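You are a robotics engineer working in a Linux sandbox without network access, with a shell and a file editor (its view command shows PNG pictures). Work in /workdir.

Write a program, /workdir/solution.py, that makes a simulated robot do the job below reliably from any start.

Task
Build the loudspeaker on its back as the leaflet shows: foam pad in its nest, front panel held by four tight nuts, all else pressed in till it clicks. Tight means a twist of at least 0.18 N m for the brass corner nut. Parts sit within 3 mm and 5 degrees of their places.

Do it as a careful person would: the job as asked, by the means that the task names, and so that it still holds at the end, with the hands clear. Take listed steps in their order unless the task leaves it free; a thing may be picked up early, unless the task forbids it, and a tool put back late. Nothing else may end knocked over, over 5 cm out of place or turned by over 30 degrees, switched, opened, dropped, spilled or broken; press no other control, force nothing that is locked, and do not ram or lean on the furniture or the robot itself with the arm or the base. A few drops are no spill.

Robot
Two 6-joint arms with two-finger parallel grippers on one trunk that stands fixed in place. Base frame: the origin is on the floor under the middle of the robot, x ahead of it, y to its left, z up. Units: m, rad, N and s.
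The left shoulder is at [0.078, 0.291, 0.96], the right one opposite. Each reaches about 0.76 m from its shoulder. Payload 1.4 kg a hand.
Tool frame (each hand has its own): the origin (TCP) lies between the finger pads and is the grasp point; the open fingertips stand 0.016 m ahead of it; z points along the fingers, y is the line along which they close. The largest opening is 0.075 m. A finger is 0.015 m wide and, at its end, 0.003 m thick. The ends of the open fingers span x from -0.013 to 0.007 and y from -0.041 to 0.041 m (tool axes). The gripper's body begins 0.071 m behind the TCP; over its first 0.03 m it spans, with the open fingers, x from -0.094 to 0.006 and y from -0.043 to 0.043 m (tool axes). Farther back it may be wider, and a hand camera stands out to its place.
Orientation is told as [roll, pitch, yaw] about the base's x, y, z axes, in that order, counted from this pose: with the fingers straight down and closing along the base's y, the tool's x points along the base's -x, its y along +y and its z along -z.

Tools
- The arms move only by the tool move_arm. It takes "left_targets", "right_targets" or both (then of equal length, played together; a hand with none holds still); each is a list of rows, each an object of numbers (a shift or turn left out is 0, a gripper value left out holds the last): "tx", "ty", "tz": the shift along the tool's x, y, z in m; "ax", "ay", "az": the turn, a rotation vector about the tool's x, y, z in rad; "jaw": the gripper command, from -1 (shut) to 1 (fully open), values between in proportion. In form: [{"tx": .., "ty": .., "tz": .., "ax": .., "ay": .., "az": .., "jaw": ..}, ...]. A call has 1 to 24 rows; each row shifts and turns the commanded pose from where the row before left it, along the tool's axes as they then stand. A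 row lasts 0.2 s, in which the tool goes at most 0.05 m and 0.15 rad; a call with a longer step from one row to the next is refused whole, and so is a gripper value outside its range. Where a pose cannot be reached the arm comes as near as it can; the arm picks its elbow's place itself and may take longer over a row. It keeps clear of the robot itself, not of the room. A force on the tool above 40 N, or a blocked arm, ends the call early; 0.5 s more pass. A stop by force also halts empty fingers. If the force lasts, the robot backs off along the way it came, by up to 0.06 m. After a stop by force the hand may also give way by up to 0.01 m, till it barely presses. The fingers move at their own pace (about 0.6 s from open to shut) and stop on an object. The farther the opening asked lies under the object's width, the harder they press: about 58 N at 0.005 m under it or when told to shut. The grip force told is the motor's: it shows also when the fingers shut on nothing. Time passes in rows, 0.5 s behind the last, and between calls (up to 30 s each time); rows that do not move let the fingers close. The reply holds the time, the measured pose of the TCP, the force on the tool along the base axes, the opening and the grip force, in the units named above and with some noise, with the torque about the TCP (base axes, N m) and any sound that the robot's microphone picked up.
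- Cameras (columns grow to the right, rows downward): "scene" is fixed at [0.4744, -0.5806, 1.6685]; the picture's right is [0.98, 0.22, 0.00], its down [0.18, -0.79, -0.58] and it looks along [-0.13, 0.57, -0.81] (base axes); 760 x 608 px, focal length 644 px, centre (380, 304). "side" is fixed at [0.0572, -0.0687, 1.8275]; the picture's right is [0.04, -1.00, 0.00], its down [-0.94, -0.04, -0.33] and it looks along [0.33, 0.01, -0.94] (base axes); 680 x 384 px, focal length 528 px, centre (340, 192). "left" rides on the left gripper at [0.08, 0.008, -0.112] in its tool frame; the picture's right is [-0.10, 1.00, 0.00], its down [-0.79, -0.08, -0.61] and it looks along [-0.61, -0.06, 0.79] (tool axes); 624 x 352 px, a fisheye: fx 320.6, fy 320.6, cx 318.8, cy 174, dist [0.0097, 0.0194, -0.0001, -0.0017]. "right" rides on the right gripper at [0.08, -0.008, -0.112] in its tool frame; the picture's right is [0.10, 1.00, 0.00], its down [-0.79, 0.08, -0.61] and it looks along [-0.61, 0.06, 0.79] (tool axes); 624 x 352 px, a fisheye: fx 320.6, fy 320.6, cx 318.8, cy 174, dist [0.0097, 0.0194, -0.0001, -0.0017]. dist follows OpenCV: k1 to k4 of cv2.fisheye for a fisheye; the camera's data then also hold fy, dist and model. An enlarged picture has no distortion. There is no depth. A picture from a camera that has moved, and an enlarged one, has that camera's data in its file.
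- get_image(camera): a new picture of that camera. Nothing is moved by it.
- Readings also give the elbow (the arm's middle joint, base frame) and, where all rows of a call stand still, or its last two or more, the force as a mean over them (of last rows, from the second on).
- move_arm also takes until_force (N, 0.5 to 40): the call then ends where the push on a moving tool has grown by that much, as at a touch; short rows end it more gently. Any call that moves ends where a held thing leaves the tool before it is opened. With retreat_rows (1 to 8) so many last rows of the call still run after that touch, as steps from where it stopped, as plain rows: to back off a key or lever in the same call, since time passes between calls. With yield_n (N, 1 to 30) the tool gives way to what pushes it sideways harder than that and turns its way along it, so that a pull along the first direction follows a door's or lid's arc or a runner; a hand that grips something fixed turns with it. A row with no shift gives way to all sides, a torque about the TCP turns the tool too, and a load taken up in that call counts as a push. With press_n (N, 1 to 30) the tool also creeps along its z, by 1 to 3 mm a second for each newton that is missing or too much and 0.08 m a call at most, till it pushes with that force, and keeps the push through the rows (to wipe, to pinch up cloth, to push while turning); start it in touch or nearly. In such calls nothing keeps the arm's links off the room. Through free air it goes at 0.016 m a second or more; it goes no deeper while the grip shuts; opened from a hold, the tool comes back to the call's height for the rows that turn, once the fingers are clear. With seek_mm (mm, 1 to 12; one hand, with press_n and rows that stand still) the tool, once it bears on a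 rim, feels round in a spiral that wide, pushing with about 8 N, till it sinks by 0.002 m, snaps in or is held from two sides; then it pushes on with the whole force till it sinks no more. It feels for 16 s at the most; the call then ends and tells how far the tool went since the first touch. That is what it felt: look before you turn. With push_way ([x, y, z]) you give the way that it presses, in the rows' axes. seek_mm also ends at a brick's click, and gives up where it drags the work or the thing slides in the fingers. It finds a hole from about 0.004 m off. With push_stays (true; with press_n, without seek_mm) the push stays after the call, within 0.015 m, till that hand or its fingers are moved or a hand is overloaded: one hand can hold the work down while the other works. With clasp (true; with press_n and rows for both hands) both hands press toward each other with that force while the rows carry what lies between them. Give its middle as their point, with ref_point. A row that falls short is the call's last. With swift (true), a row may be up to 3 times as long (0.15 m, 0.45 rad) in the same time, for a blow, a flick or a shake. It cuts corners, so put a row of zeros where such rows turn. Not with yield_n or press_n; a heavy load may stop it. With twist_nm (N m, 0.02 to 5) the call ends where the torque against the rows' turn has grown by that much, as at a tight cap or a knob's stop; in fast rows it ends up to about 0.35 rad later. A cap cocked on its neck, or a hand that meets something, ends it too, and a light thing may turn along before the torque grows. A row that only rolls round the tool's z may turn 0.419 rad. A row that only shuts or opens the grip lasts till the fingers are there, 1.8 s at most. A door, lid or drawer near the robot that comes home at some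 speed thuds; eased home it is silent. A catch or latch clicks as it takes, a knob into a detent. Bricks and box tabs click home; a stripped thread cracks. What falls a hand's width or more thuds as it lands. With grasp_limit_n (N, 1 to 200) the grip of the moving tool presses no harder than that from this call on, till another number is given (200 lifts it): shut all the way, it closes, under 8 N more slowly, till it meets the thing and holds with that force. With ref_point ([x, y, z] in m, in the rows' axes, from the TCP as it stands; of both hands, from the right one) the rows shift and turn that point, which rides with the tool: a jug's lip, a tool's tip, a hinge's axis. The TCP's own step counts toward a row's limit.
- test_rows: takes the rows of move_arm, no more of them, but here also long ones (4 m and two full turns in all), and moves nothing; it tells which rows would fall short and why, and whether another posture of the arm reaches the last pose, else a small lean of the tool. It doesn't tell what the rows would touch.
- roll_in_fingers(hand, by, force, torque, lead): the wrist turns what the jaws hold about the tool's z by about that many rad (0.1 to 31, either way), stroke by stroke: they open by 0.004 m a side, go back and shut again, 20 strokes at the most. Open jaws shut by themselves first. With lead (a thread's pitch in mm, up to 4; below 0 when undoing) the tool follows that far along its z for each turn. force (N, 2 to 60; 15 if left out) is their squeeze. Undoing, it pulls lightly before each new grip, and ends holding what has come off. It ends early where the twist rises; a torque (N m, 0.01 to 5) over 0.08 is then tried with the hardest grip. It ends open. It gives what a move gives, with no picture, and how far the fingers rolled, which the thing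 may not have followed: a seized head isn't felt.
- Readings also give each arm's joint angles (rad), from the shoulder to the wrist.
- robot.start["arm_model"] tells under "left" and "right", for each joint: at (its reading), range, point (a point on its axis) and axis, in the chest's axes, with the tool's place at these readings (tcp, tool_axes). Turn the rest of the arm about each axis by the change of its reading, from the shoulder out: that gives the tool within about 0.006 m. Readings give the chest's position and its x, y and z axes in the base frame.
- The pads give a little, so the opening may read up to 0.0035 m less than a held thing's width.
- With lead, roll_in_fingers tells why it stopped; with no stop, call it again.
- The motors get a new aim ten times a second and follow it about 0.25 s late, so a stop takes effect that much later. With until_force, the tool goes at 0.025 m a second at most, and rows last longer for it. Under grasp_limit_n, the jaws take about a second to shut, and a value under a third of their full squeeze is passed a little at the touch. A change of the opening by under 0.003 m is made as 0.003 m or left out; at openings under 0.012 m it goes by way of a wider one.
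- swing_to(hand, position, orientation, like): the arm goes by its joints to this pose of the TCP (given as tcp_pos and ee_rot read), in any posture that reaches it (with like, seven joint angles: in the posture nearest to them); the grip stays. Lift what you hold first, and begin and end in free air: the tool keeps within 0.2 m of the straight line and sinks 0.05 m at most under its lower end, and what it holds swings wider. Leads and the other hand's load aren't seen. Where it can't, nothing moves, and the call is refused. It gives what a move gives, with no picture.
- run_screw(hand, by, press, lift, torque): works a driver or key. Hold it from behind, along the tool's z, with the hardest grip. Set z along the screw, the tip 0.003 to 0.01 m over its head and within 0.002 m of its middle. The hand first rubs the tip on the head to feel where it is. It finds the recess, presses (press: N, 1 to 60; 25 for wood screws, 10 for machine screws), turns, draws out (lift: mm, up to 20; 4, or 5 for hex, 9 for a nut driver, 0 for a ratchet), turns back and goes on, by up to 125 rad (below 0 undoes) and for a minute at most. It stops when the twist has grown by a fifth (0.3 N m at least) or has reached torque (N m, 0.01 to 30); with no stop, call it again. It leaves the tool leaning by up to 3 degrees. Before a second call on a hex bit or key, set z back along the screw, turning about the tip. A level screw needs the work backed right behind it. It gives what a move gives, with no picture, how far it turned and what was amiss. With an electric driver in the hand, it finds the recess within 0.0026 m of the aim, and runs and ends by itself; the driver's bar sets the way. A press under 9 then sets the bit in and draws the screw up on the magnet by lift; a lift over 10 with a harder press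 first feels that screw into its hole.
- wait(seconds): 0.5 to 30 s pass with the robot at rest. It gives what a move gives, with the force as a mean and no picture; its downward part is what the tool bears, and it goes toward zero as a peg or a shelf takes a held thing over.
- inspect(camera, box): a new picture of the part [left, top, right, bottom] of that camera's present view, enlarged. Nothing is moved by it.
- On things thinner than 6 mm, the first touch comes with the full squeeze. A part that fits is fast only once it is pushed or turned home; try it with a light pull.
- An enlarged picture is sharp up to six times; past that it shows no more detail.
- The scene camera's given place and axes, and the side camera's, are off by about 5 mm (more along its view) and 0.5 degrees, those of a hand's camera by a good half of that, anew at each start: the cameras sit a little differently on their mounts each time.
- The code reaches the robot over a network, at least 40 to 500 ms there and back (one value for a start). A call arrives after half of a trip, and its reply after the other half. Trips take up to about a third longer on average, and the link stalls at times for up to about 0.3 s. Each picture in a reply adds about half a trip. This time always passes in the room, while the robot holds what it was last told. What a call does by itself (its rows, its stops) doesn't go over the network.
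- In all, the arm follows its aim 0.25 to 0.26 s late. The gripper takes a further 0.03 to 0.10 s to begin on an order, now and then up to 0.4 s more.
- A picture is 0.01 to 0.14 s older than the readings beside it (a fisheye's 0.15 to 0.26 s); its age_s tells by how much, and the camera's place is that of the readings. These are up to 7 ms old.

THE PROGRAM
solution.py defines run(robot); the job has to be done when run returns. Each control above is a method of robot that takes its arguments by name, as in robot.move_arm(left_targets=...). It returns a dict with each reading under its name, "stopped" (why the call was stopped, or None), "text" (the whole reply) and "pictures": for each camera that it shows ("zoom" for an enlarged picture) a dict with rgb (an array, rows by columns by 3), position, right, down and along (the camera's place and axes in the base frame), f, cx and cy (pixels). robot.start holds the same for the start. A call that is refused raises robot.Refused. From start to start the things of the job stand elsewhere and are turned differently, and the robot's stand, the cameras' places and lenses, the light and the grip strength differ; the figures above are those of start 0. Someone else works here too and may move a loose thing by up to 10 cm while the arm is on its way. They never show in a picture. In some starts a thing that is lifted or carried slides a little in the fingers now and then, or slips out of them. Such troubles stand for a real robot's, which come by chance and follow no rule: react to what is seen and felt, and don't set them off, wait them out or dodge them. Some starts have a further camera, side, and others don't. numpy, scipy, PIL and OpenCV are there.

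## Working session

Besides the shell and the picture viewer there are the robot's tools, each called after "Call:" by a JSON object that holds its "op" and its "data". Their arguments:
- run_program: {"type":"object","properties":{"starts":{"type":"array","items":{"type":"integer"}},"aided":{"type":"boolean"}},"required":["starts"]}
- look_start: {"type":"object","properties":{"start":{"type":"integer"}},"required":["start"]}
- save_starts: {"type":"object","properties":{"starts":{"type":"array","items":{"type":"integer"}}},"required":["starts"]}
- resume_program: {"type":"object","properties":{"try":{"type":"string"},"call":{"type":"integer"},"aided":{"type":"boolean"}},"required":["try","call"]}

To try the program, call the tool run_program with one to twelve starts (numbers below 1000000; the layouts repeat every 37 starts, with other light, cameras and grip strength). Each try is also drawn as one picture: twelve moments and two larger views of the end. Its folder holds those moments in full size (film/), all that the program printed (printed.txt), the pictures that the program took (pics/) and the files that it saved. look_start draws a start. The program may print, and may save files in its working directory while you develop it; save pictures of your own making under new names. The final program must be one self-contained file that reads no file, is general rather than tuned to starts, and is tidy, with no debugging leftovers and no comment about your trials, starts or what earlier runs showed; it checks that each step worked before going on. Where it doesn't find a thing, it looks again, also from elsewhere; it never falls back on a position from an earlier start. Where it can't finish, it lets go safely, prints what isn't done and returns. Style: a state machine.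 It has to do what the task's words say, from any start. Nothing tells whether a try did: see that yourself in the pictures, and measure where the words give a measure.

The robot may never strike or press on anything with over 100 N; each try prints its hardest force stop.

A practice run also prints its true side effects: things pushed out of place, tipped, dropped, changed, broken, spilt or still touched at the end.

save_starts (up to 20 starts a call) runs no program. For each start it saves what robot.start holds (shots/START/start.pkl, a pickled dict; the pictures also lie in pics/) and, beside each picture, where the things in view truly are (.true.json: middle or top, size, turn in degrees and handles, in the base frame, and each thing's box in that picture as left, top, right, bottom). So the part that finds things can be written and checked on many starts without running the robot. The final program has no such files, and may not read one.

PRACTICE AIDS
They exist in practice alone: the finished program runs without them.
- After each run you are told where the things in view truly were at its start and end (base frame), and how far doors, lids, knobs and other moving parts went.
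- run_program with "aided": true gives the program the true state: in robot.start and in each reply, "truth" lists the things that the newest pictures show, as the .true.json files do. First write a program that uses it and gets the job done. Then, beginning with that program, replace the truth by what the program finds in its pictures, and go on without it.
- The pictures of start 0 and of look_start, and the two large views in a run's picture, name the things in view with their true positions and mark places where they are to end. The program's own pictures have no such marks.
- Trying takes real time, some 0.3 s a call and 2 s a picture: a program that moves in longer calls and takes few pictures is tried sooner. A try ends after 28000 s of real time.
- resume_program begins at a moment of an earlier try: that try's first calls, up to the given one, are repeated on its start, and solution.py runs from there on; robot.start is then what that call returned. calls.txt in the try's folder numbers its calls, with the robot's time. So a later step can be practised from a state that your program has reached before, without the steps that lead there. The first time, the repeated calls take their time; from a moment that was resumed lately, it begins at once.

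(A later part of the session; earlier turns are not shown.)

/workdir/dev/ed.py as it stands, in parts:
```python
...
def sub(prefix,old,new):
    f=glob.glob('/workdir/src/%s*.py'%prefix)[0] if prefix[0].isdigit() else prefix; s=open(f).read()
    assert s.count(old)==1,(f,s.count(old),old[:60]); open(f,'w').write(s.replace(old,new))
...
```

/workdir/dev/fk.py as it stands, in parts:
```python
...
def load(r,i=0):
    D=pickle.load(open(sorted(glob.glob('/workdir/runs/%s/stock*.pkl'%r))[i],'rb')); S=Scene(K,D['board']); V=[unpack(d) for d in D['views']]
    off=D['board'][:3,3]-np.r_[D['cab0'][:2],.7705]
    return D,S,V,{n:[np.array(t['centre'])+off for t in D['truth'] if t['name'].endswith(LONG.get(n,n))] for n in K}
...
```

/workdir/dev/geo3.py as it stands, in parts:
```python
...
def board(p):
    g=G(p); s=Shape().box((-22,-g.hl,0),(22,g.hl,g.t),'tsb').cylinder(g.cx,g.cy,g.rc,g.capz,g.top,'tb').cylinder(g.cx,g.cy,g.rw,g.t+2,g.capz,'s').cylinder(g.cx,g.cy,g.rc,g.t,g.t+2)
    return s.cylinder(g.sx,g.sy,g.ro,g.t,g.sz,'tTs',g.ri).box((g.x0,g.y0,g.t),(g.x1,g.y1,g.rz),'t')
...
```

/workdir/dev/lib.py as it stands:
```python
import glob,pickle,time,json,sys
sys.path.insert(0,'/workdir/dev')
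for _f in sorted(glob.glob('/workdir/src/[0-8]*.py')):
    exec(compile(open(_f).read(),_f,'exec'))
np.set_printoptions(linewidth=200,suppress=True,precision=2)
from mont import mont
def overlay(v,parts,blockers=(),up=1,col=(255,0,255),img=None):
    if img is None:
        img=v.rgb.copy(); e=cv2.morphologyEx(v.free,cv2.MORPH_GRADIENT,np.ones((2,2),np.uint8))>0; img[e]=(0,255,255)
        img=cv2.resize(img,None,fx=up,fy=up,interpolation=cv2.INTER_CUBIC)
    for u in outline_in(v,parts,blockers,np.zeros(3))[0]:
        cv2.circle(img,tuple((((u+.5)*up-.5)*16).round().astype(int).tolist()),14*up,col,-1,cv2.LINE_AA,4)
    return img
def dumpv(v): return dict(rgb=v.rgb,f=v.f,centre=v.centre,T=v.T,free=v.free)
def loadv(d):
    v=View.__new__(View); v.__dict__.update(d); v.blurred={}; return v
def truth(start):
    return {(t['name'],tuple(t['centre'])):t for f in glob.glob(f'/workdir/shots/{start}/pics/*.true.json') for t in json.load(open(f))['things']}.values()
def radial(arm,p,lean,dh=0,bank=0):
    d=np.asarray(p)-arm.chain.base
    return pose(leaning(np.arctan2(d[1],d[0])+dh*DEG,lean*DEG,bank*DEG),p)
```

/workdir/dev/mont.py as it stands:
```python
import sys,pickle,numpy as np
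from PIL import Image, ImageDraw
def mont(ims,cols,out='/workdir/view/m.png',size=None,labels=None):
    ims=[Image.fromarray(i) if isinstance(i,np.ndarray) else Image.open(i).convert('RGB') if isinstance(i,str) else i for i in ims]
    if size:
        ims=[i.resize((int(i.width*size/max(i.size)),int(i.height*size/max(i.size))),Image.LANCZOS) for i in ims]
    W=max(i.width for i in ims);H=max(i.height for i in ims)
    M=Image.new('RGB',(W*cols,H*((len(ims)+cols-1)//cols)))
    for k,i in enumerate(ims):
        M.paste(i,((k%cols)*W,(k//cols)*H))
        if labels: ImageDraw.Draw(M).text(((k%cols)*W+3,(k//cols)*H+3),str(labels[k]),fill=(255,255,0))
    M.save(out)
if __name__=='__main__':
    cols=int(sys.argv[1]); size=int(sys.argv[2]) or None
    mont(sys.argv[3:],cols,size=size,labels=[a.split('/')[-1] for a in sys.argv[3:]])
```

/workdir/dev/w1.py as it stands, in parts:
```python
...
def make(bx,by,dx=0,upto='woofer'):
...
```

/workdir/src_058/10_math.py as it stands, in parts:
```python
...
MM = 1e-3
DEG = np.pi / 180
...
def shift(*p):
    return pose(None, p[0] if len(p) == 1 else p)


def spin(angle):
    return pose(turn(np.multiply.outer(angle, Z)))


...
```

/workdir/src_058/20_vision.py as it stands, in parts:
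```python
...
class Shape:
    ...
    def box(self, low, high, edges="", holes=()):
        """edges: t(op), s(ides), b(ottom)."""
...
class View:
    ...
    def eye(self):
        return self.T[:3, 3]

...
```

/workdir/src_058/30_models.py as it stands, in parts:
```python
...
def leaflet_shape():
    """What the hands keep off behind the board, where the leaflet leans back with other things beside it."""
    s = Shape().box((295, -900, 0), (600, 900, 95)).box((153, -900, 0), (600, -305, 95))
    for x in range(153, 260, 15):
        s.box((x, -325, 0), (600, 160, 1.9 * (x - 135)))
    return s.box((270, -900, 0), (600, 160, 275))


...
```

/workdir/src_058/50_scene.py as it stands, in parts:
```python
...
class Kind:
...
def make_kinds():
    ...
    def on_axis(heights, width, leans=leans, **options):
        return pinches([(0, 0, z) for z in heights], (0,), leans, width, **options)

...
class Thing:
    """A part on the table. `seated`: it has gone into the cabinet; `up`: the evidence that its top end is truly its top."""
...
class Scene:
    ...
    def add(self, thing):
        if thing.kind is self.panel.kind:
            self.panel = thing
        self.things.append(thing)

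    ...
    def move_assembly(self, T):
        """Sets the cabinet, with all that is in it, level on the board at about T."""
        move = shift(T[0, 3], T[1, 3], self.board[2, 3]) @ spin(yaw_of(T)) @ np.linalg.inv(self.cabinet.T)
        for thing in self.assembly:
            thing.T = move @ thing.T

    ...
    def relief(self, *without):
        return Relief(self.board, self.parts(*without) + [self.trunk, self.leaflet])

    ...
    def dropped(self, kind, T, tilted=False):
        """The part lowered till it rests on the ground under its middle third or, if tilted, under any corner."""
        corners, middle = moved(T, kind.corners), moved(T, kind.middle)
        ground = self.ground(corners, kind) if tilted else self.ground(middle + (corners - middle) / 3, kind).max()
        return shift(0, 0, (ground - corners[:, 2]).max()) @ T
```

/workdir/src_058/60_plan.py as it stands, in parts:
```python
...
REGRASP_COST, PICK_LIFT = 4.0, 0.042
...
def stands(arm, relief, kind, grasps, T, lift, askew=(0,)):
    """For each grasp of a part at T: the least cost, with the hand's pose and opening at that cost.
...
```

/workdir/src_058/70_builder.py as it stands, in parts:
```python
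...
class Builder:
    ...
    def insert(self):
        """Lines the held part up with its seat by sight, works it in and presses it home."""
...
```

```bash
cd /workdir; python3 - <<'E'
import glob,os,sys
sys.path.insert(0,'dev')
from mont import mont
d='runs/058_start197'
calls=[l.split() for l in open(d+'/calls.txt') if 'inspect' in l]
pics=sorted(glob.glob(d+'/pics/*zoom.png'),key=lambda p:int(os.path.basename(p).split('_')[0]))
print(len(calls),len(pics))
m={int(c[0]):p for c,p in zip(calls[::-1],pics[::-1])}
sel=[1104,1106,1110,1112,1114,1116,1149,1152,1155,1157,1159,1161]
print([(c,os.path.basename(m[c])) for c in sorted(m) if 1100<c<1185])
mont([m[c] for c in sel],4,size=320,labels=sel)
E
awk 'NR>=1160 && NR<=1187' runs/058_start197/calls.txt | tr '\n' ';'; cat src/55_find.py; cat runs/058_start197/pics/1222_zoom.json
```

```text
324 324
[(1104, '1170_zoom.png'), (1106, '1172_zoom.png'), (1110, '1176_zoom.png'), (1112, '1178_zoom.png'), (1114, '1180_zoom.png'), (1116, '1182_zoom.png'), (1118, '1184_zoom.png'), (1119, '1185_zoom.png'), (1120, '1186_zoom.png'), (1121, '1187_zoom.png'), (1122, '1188_zoom.png'), (1123, '1189_zoom.png'), (1125, '1191_zoom.png'), (1127, '1193_zoom.png'), (1129, '1195_zoom.png'), (1131, '1197_zoom.png'), (1133, '1199_zoom.png'), (1135, '1201_zoom.png'), (1137, '1203_zoom.png'), (1140, '1206_zoom.png'), (1142, '1208_zoom.png'), (1143, '1209_zoom.png'), (1144, '1210_zoom.png'), (1145, '1211_zoom.png'), (1146, '1212_zoom.png'), (1147, '1213_zoom.png'), (1149, '1215_zoom.png'), (1152, '1218_zoom.png'), (1155, '1222_zoom.png'), (1157, '1224_zoom.png'), (1159, '1226_zoom.png'), (1161, '1228_zoom.png'), (1163, '1230_zoom.png'), (1165, '1232_zoom.png'), (1167, '1234_zoom.png'), (1169, '1236_zoom.png'), (1171, '1238_zoom.png'), (1174, '1241_zoom.png'),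 (1176, '1243_zoom.png'), (1178, '1245_zoom.png'), (1182, '1249_zoom.png'), (1184, '1251_zoom.png')]
1160 2264.2 s move_arm;1161 2264.4 s inspect;1162 2267.2 s move_arm;1163 2267.4 s inspect;1164 2269.8 s move_arm;1165 2269.9 s inspect;1166 2272.9 s move_arm;1167 2273.1 s inspect;1168 2277.7 s move_arm;1169 2277.9 s inspect;1170 2279.8 s move_arm;1171 2280.0 s inspect;1172 2282.8 s move_arm;1173 2287.7 s move_arm;1174 2287.9 s inspect;1175 2290.0 s move_arm;1176 2290.1 s inspect;1177 2292.1 s move_arm;1178 2292.2 s inspect;1179 2294.0 s move_arm;1180 2296.3 s move_arm;1181 2298.4 s move_arm;1182 2298.6 s inspect;1183 2300.8 s move_arm;1184 2300.9 s inspect;1185 2304.0 s move_arm;1186 2304.1 s inspect;1187 2307.1 s move_arm;

# ---------------------------------------------------------------- finding things in pictures

BINS, UNSEEN, OUTLINE_ERROR = 8, 0.25, 0.15 * MM
# Colours as log(red / green) and log(blue / green), with their spread.
GREY, BLUE, DARK_GREEN = (0.02, -0.03, 0.11), (-0.4, 0.55, 0.3), (-0.85, -0.6, 0.3)
BRASS, YELLOW, PALE_YELLOW = (0.17, -0.85, 0.28), (0.12, -0.9, 0.17), (0.07, -0.59, 0.12)
GLARE, WOOD, GROUND = (0.02, -0.2, 0.14), (0.25, -0.5, 0.25), [(-0.27, -0.28, 0.12), (0.42, -0.65, 0.2)]
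# What a part shows, however it is turned: rings (radius and height in mm) and the colours to be seen there.
LOOKS = {"crossover": [(19, 4, [DARK_GREEN, GREY]), (10, 4, [DARK_GREEN, GREY]), (26, 4, [DARK_GREEN])],
         "capacitor": [(3, 8, [BLUE])], "foam": [(17, 22, [PALE_YELLOW])], "panel": [(60, 23, [GREY])],
         "nut": [(7, 10, [BRASS, PALE_YELLOW, GLARE])], "tube": [(7, 14, [GREY])], "tweeter": [(16, 20, [GREY])],
         "woofer": [(25, 42, [YELLOW]), (45, 44, [GREY])], "ring": [(46.5, 8, [GREY])],
         "cabinet": [(45, 10, [WOOD, GREY])]}


def hue(rgb):
    rgb = rgb.astype(np.float32) + 6
    return np.log(rgb[..., [0, 2]] / rgb[..., [1]])


def edge_field(view):
    """For each direction and pixel: how plainly an edge with that normal passes within a pixel."""
    image = view.level(1)
    gx, gy = (cv2.Sobel(image, cv2.CV_32F, *order) / 4 for order in ((1, 0), (0, 1)))
    xx, yy, xy = (gx * gx).sum(2), (gy * gy).sum(2), (gx * gy).sum(2)
    contrast = (xx + yy) / (cv2.blur(np.linalg.norm(image, axis=2), (5, 5)) + 60) ** 2
    strength, angle = contrast / (contrast + 0.1 ** 2), np.arctan2(2 * xy, xx - yy) / 2
    field = np.array([strength * np.cos(angle - k * np.pi / BINS) ** 12 for k in range(BINS)], np.float32)
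    for layer in field:
        layer[:] = np.maximum(layer - cv2.blur(layer, (9, 9)) / 2, 0)
        layer[:] = cv2.GaussianBlur(cv2.dilate(layer, np.ones((3, 3))), (0, 0), 1)
    field[:, view.free == 0] = field[:, [0, -1]] = field[:, :, [0, -1]] = UNSEEN
    return field


def agreement(view, field, parts, offsets, blockers=(), spacing=5):
    """How well the parts' outlines lie on edges, for each offset of the parts."""
    points, tangents = outlines(view, parts, spacing)
    seen = clear_of(view.eye, points, parts, blockers)
    if seen.sum() < 8:
        return np.full(len(offsets), UNSEEN)
    points, tangents = points[seen], tangents[seen]
    dx, dy = (view.project(points + 1e-4 * tangents) - view.project(points)).T
    bins = np.round(np.arctan2(dx, -dy) / np.pi * BINS).astype(int) % BINS
    a, b = (((points - view.eye) @ view.T[:3, :3]).T.astype(np.float32), (offsets @ view.T[:3, :3]).T.astype(np.float32))
    scale = np.float32(view.f) / np.maximum(a[2] + b[2][:, None], 0.01)
    u, v = (np.clip((a[k] + b[k][:, None]) * scale + np.float32(view.centre[k] + 0.5), 0, field.shape[2 - k] - 1).astype(int)
            for k in (0, 1))
    return field[bins, v, u].mean(1)


def find_board(views, kinds, tilt):
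    """The pose of the board with the cabinet and the panel on it, and how well it fits the best view."""
    def parts(T):
        return [(board_shape(), T), (kinds["cabinet"].shape, T), (kinds["panel"].shape, T @ shift(np.array(PANEL_REST) * MM))]

    middle, best = np.array([0.43, 0, 0.77]), (0.0, None)
    offsets = grid(np.arange(-0.2, 0.2, 0.01), np.arange(-0.22, 0.22, 0.01), (-0.04, -0.02, 0, 0.02, 0.04))
    for view in views:
        small = view.cut(middle, 0.7, 0.005)
        field = edge_field(small)
        turned = [shift(middle) @ spin(yaw * DEG) for yaw in range(-24, 25, 3)]
        worth = np.array([agreement(small, field, parts(T), offsets, spacing=6) for T in turned])
        for _ in range(3):
            i, j = np.unravel_index(worth.argmax(), worth.shape)
            worth[:, np.linalg.norm(offsets - offsets[j], axis=1) < 0.045] = 0
            T = shift(offsets[j]) @ turned[i]
            found = fit([view], parts(T), T[:3, 3], spreads(np.diag([0.008, 0.008, 0.015]), np.diag([tilt, tilt, 0.03])))
            T = found.move @ T
            if found.count > 100 and found.score > best[0]:
                best = found.score, shift(T[:3, 3]) @ spin(yaw_of(T))
        view.blurred.clear()
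    return best


def likeness(views, kind, spots, blockers, on_board, on_panel):
    """For each spot: how plainly the views show the part's colours there, and the board, table or pale panel round about."""
    total, seen, rings = np.zeros(len(spots)), np.full(len(spots), 0.5), LOOKS[kind.name]
    for view in views:
        index = np.flatnonzero(unhidden(view, spots + rings[0][1] * MM * Z, [], blockers))
        image = cv2.GaussianBlur(view.rgb, (0, 0), 1)
        colours, light = hue(image), np.log(image.mean(2) + 6)
        if on_board[index].sum() > 200:
            cast = np.median(sampled(colours, view.project(spots[index[on_board[index]]])[None])[0], 0) - GROUND[0][:2]
            colours -= cast * (np.abs(cast).max() < 0.22)

        def like(hues):
            return np.max([np.exp(-0.5 * ((colours - np.float32(h[:2])) ** 2).sum(2) / h[2] ** 2) for h in hues], 0)

        def ring(radius, height):
            pixels = view.project(spots[index, None] + (radius * around(8) + height * Z) * MM)
            return tuple(np.moveaxis(np.clip(pixels[..., ::-1] + 0.5, 0, np.array(light.shape) - 1).astype(int), -1, 0))

        likes, inner, outer = [like(hues) for _, _, hues in rings], ring(*rings[0][:2]), ring(kind.reach / MM + 16, 0)
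        own = np.prod([some[ring(*r[:2])].mean(1) for some, r in zip(likes, rings)], 0) ** (1 / len(rings))
        darker = np.clip((np.median(light[outer], 1) - np.median(light[inner], 1)) / 0.5, 0, 0.6)
        apart = np.maximum(own - 0.7 * np.median(likes[0][outer], 1), 0) * np.minimum(like(GROUND)[outer].mean(1) / 0.5, 1)
        total[index] += np.where(on_panel[index], own * darker, apart)
        seen[index] += 1
    return total / seen


def rests(kind, how):
    """The poses, about its middle, in which a part may rest: level, tilted by something under it, or tumbled."""
    count = int(2 * np.pi * kind.size / 0.006)
    yaws = spin(np.arange(count) * 2 * np.pi / count)
    standing = yaws[:count // kind.turns + 1] if kind.turns else yaws[:1]
    if how == "tumbled":
        poses, tilts = [], kind.tumbles
    elif how == "tilted":
        angles = (18,) if kind.name in ("crossover", "foam") else (18, 38)
        poses = [pose(turn(axis * angle * DEG)) @ T for axis in around(8) for angle in angles for T in standing]
        tilts = [Y * (kind.lying + angle * DEG) for angle in (-18, 18) if kind.lying]
    else:
        poses, tilts = list(standing) + [pose(turn(X * np.pi))] * (kind.name == "tube"), [Y * kind.lying] * bool(kind.lying)
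    return [T @ shift(-kind.middle) for T in poses + [T @ pose(turn(tilt)) for T in yaws for tilt in tilts]]


Sighting = namedtuple("Sighting", "T score")


def refine(views, kind, T, blockers, size, lift=0.0007, tilt=0.01):
    """Fits a part near a pose, within about these spreads."""
    middle = moved(T, kind.middle)
    twists = spreads(np.diag([size, size, lift]), np.diag([tilt, tilt, min(size / kind.reach, 0.15)]))
    found = fit([view.cut(middle, kind.size + 4 * size + 0.004) for view in views], [(kind.shape, T)], middle, twists, blockers)
    return Sighting(found.move @ T, min(found.score, 1.6 * found.weakest) if found.count > 20 else 0.0)


def track(view, thing, blockers, pivot, shifts, turns):
    """Fits a part that may have moved by these spreads (one in each row) or, if that fits plainly better, by more."""
    part = view.cut(thing.middle, thing.kind.size + 0.025)
    near, far = (fit([part], [thing.part], pivot, spreads(scale * shifts, scale * turns), blockers) for scale in (1, 4))
    found, scale = (far, 4) if far.score > near.score + 0.05 and far.count > 0.8 * near.count else (near, 1)
    # A part's apparent size tells its distance only roughly, so what was known before counts along the line of sight.
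    sight, firmness = thing.middle - view.eye, np.linalg.inv(scale ** 2 * shifts.T @ shifts)
    step = moved(found.move, pivot) - pivot
    back = sight @ firmness @ step / (sight @ firmness @ sight + (thing.kind.size / OUTLINE_ERROR) ** 2)
    return Sighting(shift(-back * sight) @ found.move @ thing.T, found.score if found.count > 15 else 0.0)


def shows_blue(view, kind, T, blockers):
    """Whether the capacitor's blue sleeve is to be seen at this pose."""
    points = moved(T, kind.middle + 0.87 * (kind.corners - kind.middle))
    blue = hue(sampled(view.level(1), view.project(points)[None]))[0, :, 1] > 0.08
    seen = unhidden(view, points, [], blockers)
    return (blue & seen).sum() >= 0.1 * seen.sum()


def silver_end(view, capacitor, blockers):
    """Evidence that the capacitor's top end is the silver one (above 0) or the plain blue one (below 0)."""
    evidence = 0.0
    for sign, z in ((1, 32), (-1, 0)):
        points = moved(capacitor.T, (np.vstack([2 * around(4), 4 * around(8)]) + z * Z) * MM)
        facing = sign * capacitor.T[:3, 2] @ unit(view.eye - points.mean(0))
        if facing > 0.5 and unhidden(view, points, [], blockers).mean() > 0.9:
            blue = np.median(hue(sampled(view.level(1), view.project(points)[None])) @ (-0.5, 1))
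            evidence += sign * min(2.5 * (facing - 0.45), 1) * np.clip((0.07 - blue) / 0.12, -1, 1)
    return evidence


def traces_board(view, part, board):
    """Whether the outline of a part runs round a corner of the work board, which looks much like it."""
    points = outline_in(view, [part], (), np.zeros(3))[-1]
    rays = points - view.eye
    behind = moved(inv(board), points + rays * (board[2, 3] - points[:, 2:]) / rays[:, 2:])
    return (np.abs((np.abs(behind[:, :2]) / MM - BOARD_HALF).max(1)) < 8).sum() > 0.4 * len(points)


def locate(views, scene, kind, spot, blockers, hows, enough=0.6):
    """The best pose of a part that rests near a spot, however it is turned."""
    radius = min(0.009 + 0.3 * kind.size, 0.03)
    small = [view.cut(spot + 0.015 * Z, kind.size + radius + 0.006, 0.0008) for view in views]
    fields = [edge_field(view) for view in small]
    steps = np.arange(-radius, radius + 1e-4, 0.002)
    offsets, best = grid(steps, steps), Sighting(None, 0.0)
    for how in (how for how in hows if how != "tumbled" or kind.tumbles):
        poses = [scene.dropped(kind, shift(spot) @ T, how == "tilted") for T in rests(kind, how)]
        worth = np.array([sum(agreement(view, field, [(kind.shape, T)], offsets, blockers)
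                              for view, field in zip(small, fields)) for T in poses])
        for i in np.argsort(-worth.max(1))[:3]:
            T = scene.dropped(kind, shift(offsets[worth[i].argmax()]) @ poses[i], how == "tilted")
            found = [refine(views, kind, T, blockers, 0.002, 0.0015 if hows == ["level"] else 0.0007)]
            if hows != ["level"]:
                loose = refine(views, kind, found[0].T, blockers, 0.002, 0.004, 0.15)
                found += [loose._replace(score=loose.score - 0.04)] * bool(tilt_of(loose.T) * kind.reach > 0.003)
            found = [Sighting(T, score - 0.08 * (kind.name == "nut" and tilt_of(T) > 0.2)) for T, score in found
                     if not (how == "tumbled" and kind.turns and traces_board(views[0], (kind.shape, T), scene.board))]
            best = max([best] + found, key=lambda sighting: sighting.score)
        if best.score > enough:
            break
    return best


def best_views(views, spot, blockers, count):
    """The views from different places that show most of the surroundings of a spot, the sharpest first."""
    points, chosen = spot + 0.012 * Z + 0.022 * around(8), []
    worth = [unhidden(view, points, [], blockers).mean() ** 3 * min(view.f / np.linalg.norm(view.eye - spot), 2000)
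             * unit(view.eye - spot)[2] for view in views]
    for i in np.argsort(worth)[::-1]:
        if worth[i] > 100 and all(np.linalg.norm(views[i].eye - other.eye) > 0.03 for other in chosen):
            chosen.append(views[i])
    return chosen[:count]


def distinct(kind, sightings):
    """The sightings of different parts, the likeliest first."""
    kept = []
    for sighting in sorted(sightings, key=lambda s: -s.score):
        if all(np.linalg.norm(moved(sighting.T, kind.middle) - moved(other.T, kind.middle)) > 0.018 for other in kept):
            kept.append(sighting)
    return kept


def search(views, scene, kind, wanted, others):
    """Looks all over the table for so many parts of a kind; the likeliest come first."""
    blockers = [thing.part for thing in others]
    spots = moved(scene.board, grid(np.arange(-0.26, 0.27, 0.005), np.arange(-0.56, 0.56, 0.005)))
    spots[:, 2] = scene.ground(spots, kind)
    relief = Relief(scene.board, blockers + [scene.leaflet])
    on_panel = (spots[:, 2] > scene.board[2, 3] + 0.02) & (kind is not scene.panel.kind)
    falls_through = on_panel & (relief.height(spots) < spots[:, 2] - 0.003) & (kind.name != "woofer")
    free = (relief.height(spots, 3) < spots[:, 2] + 0.003) & ~falls_through & ~scene.in_wood(spots, kind)
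    spots, found = spots[free], []
    colour = likeness(views, kind, spots, blockers, np.abs(spots[:, 2] - scene.board[2, 3]) < 0.001, on_panel[free])
    unsearched = colour.copy()
    for _ in range(3 * wanted + 6):
        spot = spots[unsearched.argmax()]
        chosen = best_views(views, spot, blockers, 3)
        if unsearched.max() < max(0.06, 0.2 * colour.max()):
            break
        unsearched[np.linalg.norm(spots - spot, axis=1) < max(0.014, kind.reach / 2)] = 0
        T, score = locate(chosen, scene, kind, spot, blockers, ["level", "tilted", "tumbled"], 0.35) if chosen else (None, 0)
        if score > 0.25 and not scene.in_wood(moved(T, kind.middle), kind):
            off = np.linalg.norm((spots - moved(T, kind.middle))[:, :2], axis=1)
            unsearched[off < kind.size] = 0
            found.append(Sighting(T, (score + colour[off < 0.007].max(initial=0)) / 2))
    return distinct(kind, found)
{"position": [0.3693, 0.1437, 1.0547], "right": [0.4165, 0.9091, 0.0013], "down": [0.5171, -0.2381, 0.8222], "along": [0.7477, -0.3418, -0.5693], "f": 404.9, "cx": 311.4, "cy": 311.8, "age_s": 0.232}
```

View /workdir/view/m.png

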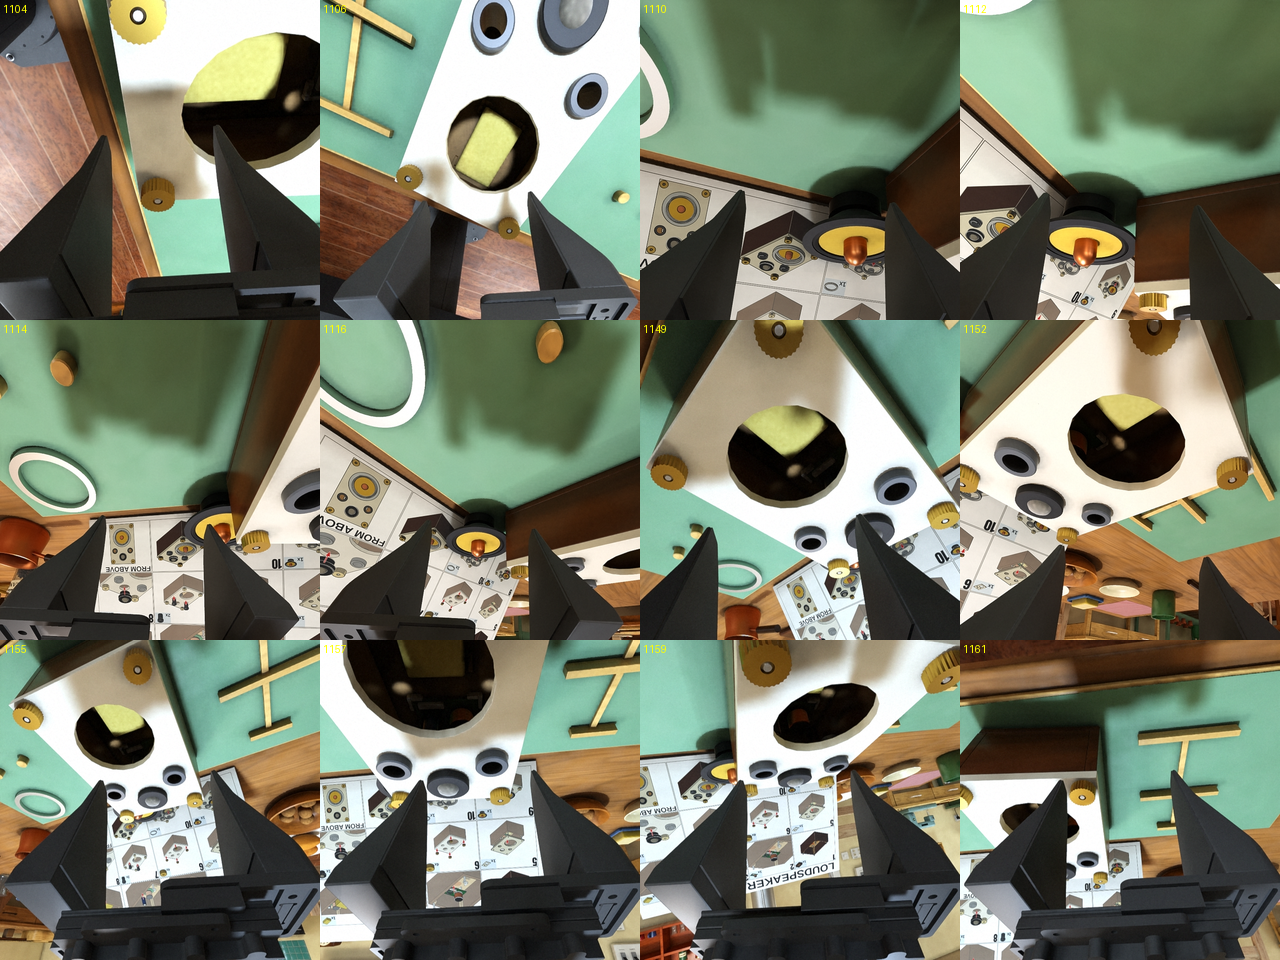

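```bash
cd /workdir; export OMP_NUM_THREADS=1; python3 - <<'E'
import sys; sys.path.insert(0,'dev')
from lib import *
import os
for s in sorted(map(int,os.listdir('shots'))):
    T=list(truth(s)); b=[t for t in T if 'work board' in t['name']]; l=[t for t in T if 'leaflet' in t['name']]
    if b: print(s,b[0]['centre'],[( (np.array(t['centre'])-b[0]['centre'])*1000,t.get('size'),t.get('yaw')) for t in l])
E
cat src/20_vision.py | sed -n 1,140p
```

```text
0 [0.476, 0.044, 0.773] []
1 [0.476, -0.006, 0.773] []
2 [0.476, 0.044, 0.773] []
3 [0.376, -0.006, 0.773] [(array([256., -89., 120.]), [0.42, 0.193, 0.265], -91.0)]
4 [0.326, 0.044, 0.773] [(array([252., -94., 120.]), [0.42, 0.193, 0.265], -90.0)]
5 [0.426, 0.044, 0.773] [(array([254., -89., 120.]), [0.42, 0.193, 0.265], -90.0)]
6 [0.476, -0.006, 0.773] []
7 [0.426, -0.106, 0.773] [(array([262., -79., 120.]), [0.42, 0.193, 0.265], -89.0)]
8 [0.426, 0.094, 0.773] []
9 [0.476, 0.044, 0.773] []
10 [0.476, -0.056, 0.773] []
11 [0.526, 0.044, 0.773] []
12 [0.526, 0.044, 0.773] []
13 [0.426, -0.006, 0.773] [(array([252., -94., 120.]), [0.42, 0.193, 0.265], -90.0)]
14 [0.376, 0.044, 0.773] [(array([252., -94., 120.]), [0.42, 0.193, 0.265], -90.0)]
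15 [0.376, -0.006, 0.773] [(array([264., -92., 120.]), [0.42, 0.193, 0.265], -89.0)]
16 [0.426, 0.044, 0.773] []
17 [0.476, -0.006, 0.773] []
18 [0.426, -0.006, 0.773] []
19 [0.376, -0.106, 0.773] [(array([252., -94., 120.]), [0.42, 0.193, 0.265], -90.0)]


# ---------------------------------------------------------------- shapes and pictures

class Shape:
    """A thing as solids (which hide and collide) and outlines (which are fitted). Sizes go in as mm."""

    def __init__(self):
        self.solids, self.lines, self.circles, self.barrels = [], [], [], []

    def line(self, a, b):
        self.lines.append((np.array(a) * MM, np.array(b) * MM))
        return self

    def rect(self, low, high, z):
        corners = [(low[0], low[1], z), (high[0], low[1], z), (high[0], high[1], z), (low[0], high[1], z)]
        for i in range(4):
            self.line(corners[i - 1], corners[i])
        return self

    def circle(self, x, y, z, r):
        self.circles.append((np.array([x, y, z]) * MM, r * MM))
        return self

    def box(self, low, high, edges="", holes=()):
        """edges: t(op), s(ides), b(ottom)."""
        low, high = np.minimum(low, high), np.maximum(low, high)
        self.solids.append(("box", low * MM, high * MM, np.reshape(holes, (-1, 3)) * MM))
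        for key, z in (("t", high[2]), ("b", low[2])):
            if key in edges:
                self.rect(low, high, z)
        if "s" in edges:
            for x in (low[0], high[0]):
                for y in (low[1], high[1]):
                    self.line((x, y, low[2]), (x, y, high[2]))
        return self

    def cylinder(self, x, y, r, z0, z1, edges="", bore=0.0):
        """edges: as for a box, and T, B for the two ends of the bore."""
        holes = np.reshape([(x, y, bore)] if bore else [], (-1, 3))
        self.solids.append(("cylinder", np.array([x, y, z0]) * MM, np.array([r, r, z1]) * MM, holes * MM))
        for key, z, radius in (("t", z1, r), ("b", z0, r), ("T", z1, bore), ("B", z0, bore)):
            if key in edges:
                self.circle(x, y, z, radius)
        if "s" in edges:
            self.barrels.append((np.array([x, y]) * MM, r * MM, z0 * MM, z1 * MM))
        return self

    def hulls(self):
        """The corners of each solid, with its holes."""
        for kind, a, b, holes in self.solids:
            if kind == "box":
                yield np.array([(x, y, z) for z in (a[2], b[2]) for x in (a[0], b[0]) for y in (a[1], b[1])]), holes
            else:
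                yield np.vstack([np.r_[a[:2], z] + b[0] * around(20) for z in (a[2], b[2])]), holes

    def corners(self):
        return np.vstack([corners for corners, _ in self.hulls()])

    @cached_property
    def ball(self):
        """The middle and radius of a ball that holds all solids."""
        corners = self.corners()
        middle = (corners.min(0) + corners.max(0)) / 2
        return middle, np.linalg.norm(corners - middle, axis=1).max() + 2 * MM

    def outline(self, eye, pitch):
        """Points and tangents along all outlines as seen from the eye, `pitch` rad apart."""
        lines = list(self.lines)
        for centre, r, z0, z1 in self.barrels:
            d = eye[:2] - centre
            if np.linalg.norm(d) > r:
                for a in np.arctan2(d[1], d[0]) + np.array([1, -1]) * np.arccos(r / np.linalg.norm(d)):
                    p = centre + r * np.array([np.cos(a), np.sin(a)])
                    lines.append((np.r_[p, z0], np.r_[p, z1]))
        points, tangents = [np.zeros((0, 3))], [np.zeros((0, 3))]
        for a, b in lines:
            n = int(np.clip(np.linalg.norm(b - a) / (pitch * max(np.linalg.norm((a + b) / 2 - eye), 0.08)), 1, 40))
            points.append(a + np.outer((np.arange(n) + 0.5) / n, b - a))
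            tangents.append(np.tile(unit(b - a), (n, 1)))
        for centre, r in self.circles:
            ring = around(int(np.clip(2 * np.pi * r / (pitch * np.linalg.norm(centre - eye)), 12, 80)))
            points.append(centre + r * ring)
            tangents.append(np.cross(Z, ring))
        return np.vstack(points), np.vstack(tangents)

    def hides(self, eye, points, grow):
        d = points - eye
        d = np.where(np.abs(d) < 1e-9, 1e-9, d)
        hidden = np.zeros(len(points), bool)
        for kind, a, b, holes in self.solids:
            t0, t1 = (a - grow - eye) / d, (b + grow - eye) / d
            near, far = np.minimum(t0, t1), np.maximum(t0, t1)
            if kind == "box":
                near, far = near.max(1), far.min(1)
            else:
                o, flat = eye[:2] - a[:2], (d[:, :2] ** 2).sum(1)
                mid = -d[:, :2] @ o
                half = np.sqrt(np.maximum(mid * mid - flat * (o @ o - (b[0] + grow) ** 2), 0))
                near, far = np.maximum(near[:, 2], (mid - half) / flat), np.minimum(far[:, 2], (mid + half) / flat)
            near, far = np.maximum(near, 0), np.minimum(far, 1)
            hit = near < far
            for x, y, r in holes:
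                hit &= np.maximum(*[np.linalg.norm(eye[:2] + t[:, None] * d[:, :2] - (x, y), axis=1)
                                    for t in (near, far)]) > r - grow
            hidden |= hit
        return hidden


class View:
    """A pinhole picture with its camera's pose; `free` marks the pixels that the hands do not cover."""

    def __init__(self, picture):
        self.rgb = np.asarray(picture["rgb"])
        self.f, self.centre = picture["f"], np.array([picture["cx"], picture["cy"]]) - 0.5
        u, _, vt = np.linalg.svd(np.array([picture["right"], picture["down"], picture["along"]]).T)
        self.T = pose(u @ vt, picture["position"])
        self.free = np.ones(self.rgb.shape[:2], np.uint8)
        self.blurred = {}

    @property
    def eye(self):
        return self.T[:3, 3]

    def project(self, points):
        c = (np.asarray(points) - self.eye) @ self.T[:3, :3]
        return c[..., :2] / np.maximum(c[..., 2:], 1e-4) * self.f + self.centre

    def shows(self, points, rim=4):
        pixels = self.project(points)
        inside = (pixels > rim).all(-1) & (pixels < np.array(self.free.shape[::-1]) - rim - 1).all(-1)
        inside &= (points - self.eye) @ self.T[:3, 2] > 0.02
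        inside[inside] = self.free[tuple(pixels[inside].round().astype(int).T[::-1])] > 0
        return inside

    def cover(self, hulls):
        for hull in hulls:
            if ((hull - self.eye) @ self.T[:3, 2] > 0.005).all():
                corners = np.clip(self.project(hull), -9000, 9000).round().astype(np.int32)
                cv2.fillConvexPoly(self.free, cv2.convexHull(corners), 0)
```

```bash
cd /workdir; export OMP_NUM_THREADS=1; python3 - <<'E'
import sys; sys.path.insert(0,'dev')
from ed import sub
sub('src/30_models.py','''    for x in range(153, 260, 15):
        s.box((x, -325, 0), (600, 160, 1.9 * (x - 135)))
''','''    for x in range(154, 270, 4):
        s.box((x, -325, 0), (x + 4, 160, 1.9 * (x - 150)))
''')
E
grep -n -A6 "def leaflet_shape" src/30_models.py; cat dev/ed.py
cat > dev/w2.py <<'E'
import sys; sys.path.insert(0,'/workdir/dev')
from w1 import *
def can(b,t):
    S=b.scene; r=S.relief(); r.leeway=.001
    return min(stands(a,r,t.kind,t.kind.grasps,t.T,PICK_LIFT)[0].min() for a in b.bench.arms)
name=sys.argv[1]; bx,by=float(sys.argv[2]),float(sys.argv[3]); cx,cy={'woofer':(80,-160),'ring':(80,-300)}[name]
for dx in (0,-.08) if name=='woofer' else (0,):
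    b=make(bx,by,dx,name); S=b.scene; t=Thing(S.kinds[name],np.eye(4)); S.add(t); print(name,bx,by,dx)
    for x in range(cx+100,cx-41,-20):
        row=''
        for y in range(cy+100,cy-101,-25):
            if np.hypot(x-cx,y-cy)>105 or (abs(y)<120 and x<135) or (x>150 and y>-360) or (name=='ring' and x>125 and y>-350): row+='    .'; continue
            t.T=S.dropped(t.kind,S.board@shift(x*MM,y*MM,0)); row+='%5.0f'%can(b,t)
        print('%4d'%x,row)
E
time ( (python3 dev/w2.py woofer .526 .044; python3 dev/w2.py ring .526 .044) > /tmp/a.txt & (python3 dev/w2.py woofer .426 .094; python3 dev/w2.py ring .426 -.006; python3 dev/w1.py | head -2) > /tmp/b.txt; wait); cat /tmp/a.txt /tmp/b.txt
```

```text
22:def leaflet_shape():
23-    """What the hands keep off behind the board, where the leaflet leans back with other things beside it."""
24-    s = Shape().box((295, -900, 0), (600, 900, 95)).box((153, -900, 0), (600, -305, 95))
25-    for x in range(154, 270, 4):
26-        s.box((x, -325, 0), (x + 4, 160, 1.9 * (x - 150)))
27-    return s.box((270, -900, 0), (600, 160, 275))
28-
import glob
def sub(prefix,old,new):
    f=glob.glob('/workdir/src/%s*.py'%prefix)[0] if prefix[0].isdigit() else prefix; s=open(f).read()
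    assert s.count(old)==1,(f,s.count(old),old[:60]); open(f,'w').write(s.replace(old,new))
def between(prefix,a,b,new):
    f=glob.glob('/workdir/src/%s*.py'%prefix)[0] if prefix[0].isdigit() else prefix; s=open(f).read()
    assert s.count(a)==1,(f,s.count(a),a); i=s.index(a); j=s.index(b,i+1) if b else len(s); open(f,'w').write(s[:i]+new+s[j:])
woofer 0.526 0.044 0
 180     .    .    .    .    .    .    .    .    .
 160     .    .    .    .    .    .    .    .    .
 140     .    5    3    3    3    3    3    3    .
 120     .    .    .    3    3    3    3    2    .
 100     .    .    .    3    2    2    2    2    2
  80     .    .    .    2    2    2    2    2    2
  60     .    .    .    2    2    2    2    2    2
  40     .    .    .    2    2    2    1    1    .
woofer 0.526 0.044 -0.08
 180     .    .    .    .    .    .    .    .    .
 160     .    .    .    .    .    .    .    .    .
 140     .    4    3    3    3    3    3    3    .
 120     .    .    .    3    3    3    3    2    .
 100     .    .    .    3    2    2    2    2    2
  80     .    .    .    2    2    2    2    2    2
  60     .    .    .    2    2    2    2    2    2
  40     .    .    .    2    2    2    1    1    .
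ring 0.526 0.044 0
 180     .    .    .    .    .    .    .    .    .
 160     .    .    .    .    .    .    .    .    .
 140     .    .    .    .    .    .    3    3    .
 120     .    2    2    2    2    2    2    2    .
 100     2    1    1    1    1    2    2    1    1
  80     2    1    1    1    1    1    1    1    1
  60     1    1    1    1    1    1    1    1    1
  40     .    1    1    1    1    1    1    1    .
woofer 0.426 0.094 0
 180     .    .    .    .    .    .    .    .    .
 160     .    .    .    .    .    .    .    .    .
 140     .    3    2    2    2    2    2    2    .
 120     .    .    .    2    2    2    2    1    .
 100     .    .    .    2    2    1    1    1    1
  80     .    .    .    1    1    1    1    1    1
  60     .    .    .    1    1    1    1    1    1
  40     .    .    .    1    1    1    1    1    .
woofer 0.426 0.094 -0.08
 180     .    .    .    .    .    .    .    .    .
 160     .    .    .    .    .    .    .    .    .
 140     .    2    2    2    2    2    2    2    .
 120     .    .    .    2    2    2    2    1    .
 100     .    .    .    2    2    1    1    1    1
  80     .    .    .    1    1    1    1    1    1
  60     .    .    .    1    1    1    1    1    1
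  40     .    .    .    1    1    1    1    1    .
ring 0.426 -0.006 0
 180     .    .    .    .    .    .    .    .    .
 160     .    .    .    .    .    .    .    .    .
 140     .    .    .    .    .    .    1    1    .
 120     .    1    1    1    1    1    1    1    .
 100     1    1    1    1    1    1    1    1    1
  80     1    1    1    1    1    1    1    1    1
  60     1    1    1    1    1    1    1    1    1
  40     .    1    1    1    1    1    1    1    .
0 0 0 right 8.1 lean 55 [ -88. -174.] 0.3s
0 0 4 right 7.3 lean 55 [ -88. -174.] 0.3s
real	0m16.793s
user	0m21.915s
sys	0m2.761s
```

```bash
cd /workdir; export OMP_NUM_THREADS=1; python3 - <<'E'
import sys; sys.path.insert(0,'dev')
from ed import sub
sub('50','knob = on_axis((51, 54), 22, lowest=45.5)','knob = on_axis((51, 54), 22, range(-35, 61, 5), lowest=45.5)')
E
cat > dev/w3.py <<'E'
import sys; sys.path.insert(0,'/workdir/dev')
from w1 import *
import os
def cals():
    out=[]
    for d in sorted(glob.glob('/workdir/runs/057_start*')):
        f=sorted(glob.glob(d+'/ck*.pkl'))
        if not f: continue
        u=pickle.Unpickler(open(f[len(f)//2],'rb')); K=make_kinds(); u.persistent_load=dict(K,kinds=K).get
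        out.append(u.load()['b'].bench.arms)
    return out
if __name__=='__main__':
  C=cals()
  for x,y in ((.675,-.043),(.683,-.040),(.675,-.025)):
    for dx in (0,-.03):
        b=make(.526,.044,dx); S=b.scene; K=S.kinds; S.move_assembly(shift(.521+dx,.04,.7705)@spin(-5*DEG))
        w=Thing(K['woofer'],shift(x,y,.7705)); S.add(w); S.add(Thing(K['ring'],shift(.606,-.256,.7705)))
        r=S.relief(); row=[]
        for arms in C: row.append(min(stands(a,r,w.kind,w.kind.grasps,w.T,PICK_LIFT)[0].min() for a in arms))
        print(x,y,dx,np.round(row))
E
time python3 dev/w3.py
python3 - <<'E'
import glob,os,sys
sys.path.insert(0,'dev')
from mont import mont
import numpy as np
from PIL import Image
d='runs/058_start204'
calls=[l.split() for l in open(d+'/calls.txt') if 'inspect' in l]
pics=sorted(glob.glob(d+'/pics/*zoom.png'),key=lambda p:int(os.path.basename(p).split('_')[0]))
m={int(c[0]):p for c,p in zip(calls,pics)}
w=[int(l.split()[0]) for l in open(d+'/calls.txt') if 'wait' in l]; print(w)
sel=[c for c in sorted(m) if w[0]-75<c<w[-1]+110]; print(sel)
sel=sel[:20]
mont([m[c] for c in sel],5,size=260,labels=sel)
E
```

```text
0.675 -0.043 0 [5. 6. 6. 5. 5. 6. 5. 6. 6. 6. 5. 6.]
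0.675 -0.043 -0.03 [4. 5. 5. 3. 5. 5. 4. 5. 5. 5. 4. 5.]
0.683 -0.04 0 [8. 9. 9. 8. 8. 9. 8. 9. 9. 9. 8. 9.]
0.683 -0.04 -0.03 [4. 5. 6. 4. 5. 5. 4. 6. 6. 6. 4. 5.]
0.675 -0.025 0 [ 6. inf inf  6.  7.  7.  6. inf inf inf  6. inf]
0.675 -0.025 -0.03 [5. 6. 6. 4. 6. 6. 5. 7. 6. 6. 5. 6.]
[257, 297, 340]
[191, 195, 198, 201, 203, 204, 205, 206, 207, 208, 211, 215, 223, 225, 263, 265, 302, 304, 357, 361, 370, 372, 398, 402, 406, 410, 414, 419, 420, 422, 423, 442, 446, 448]
real	0m2.072s
user	0m1.936s
sys	0m0.099s
```

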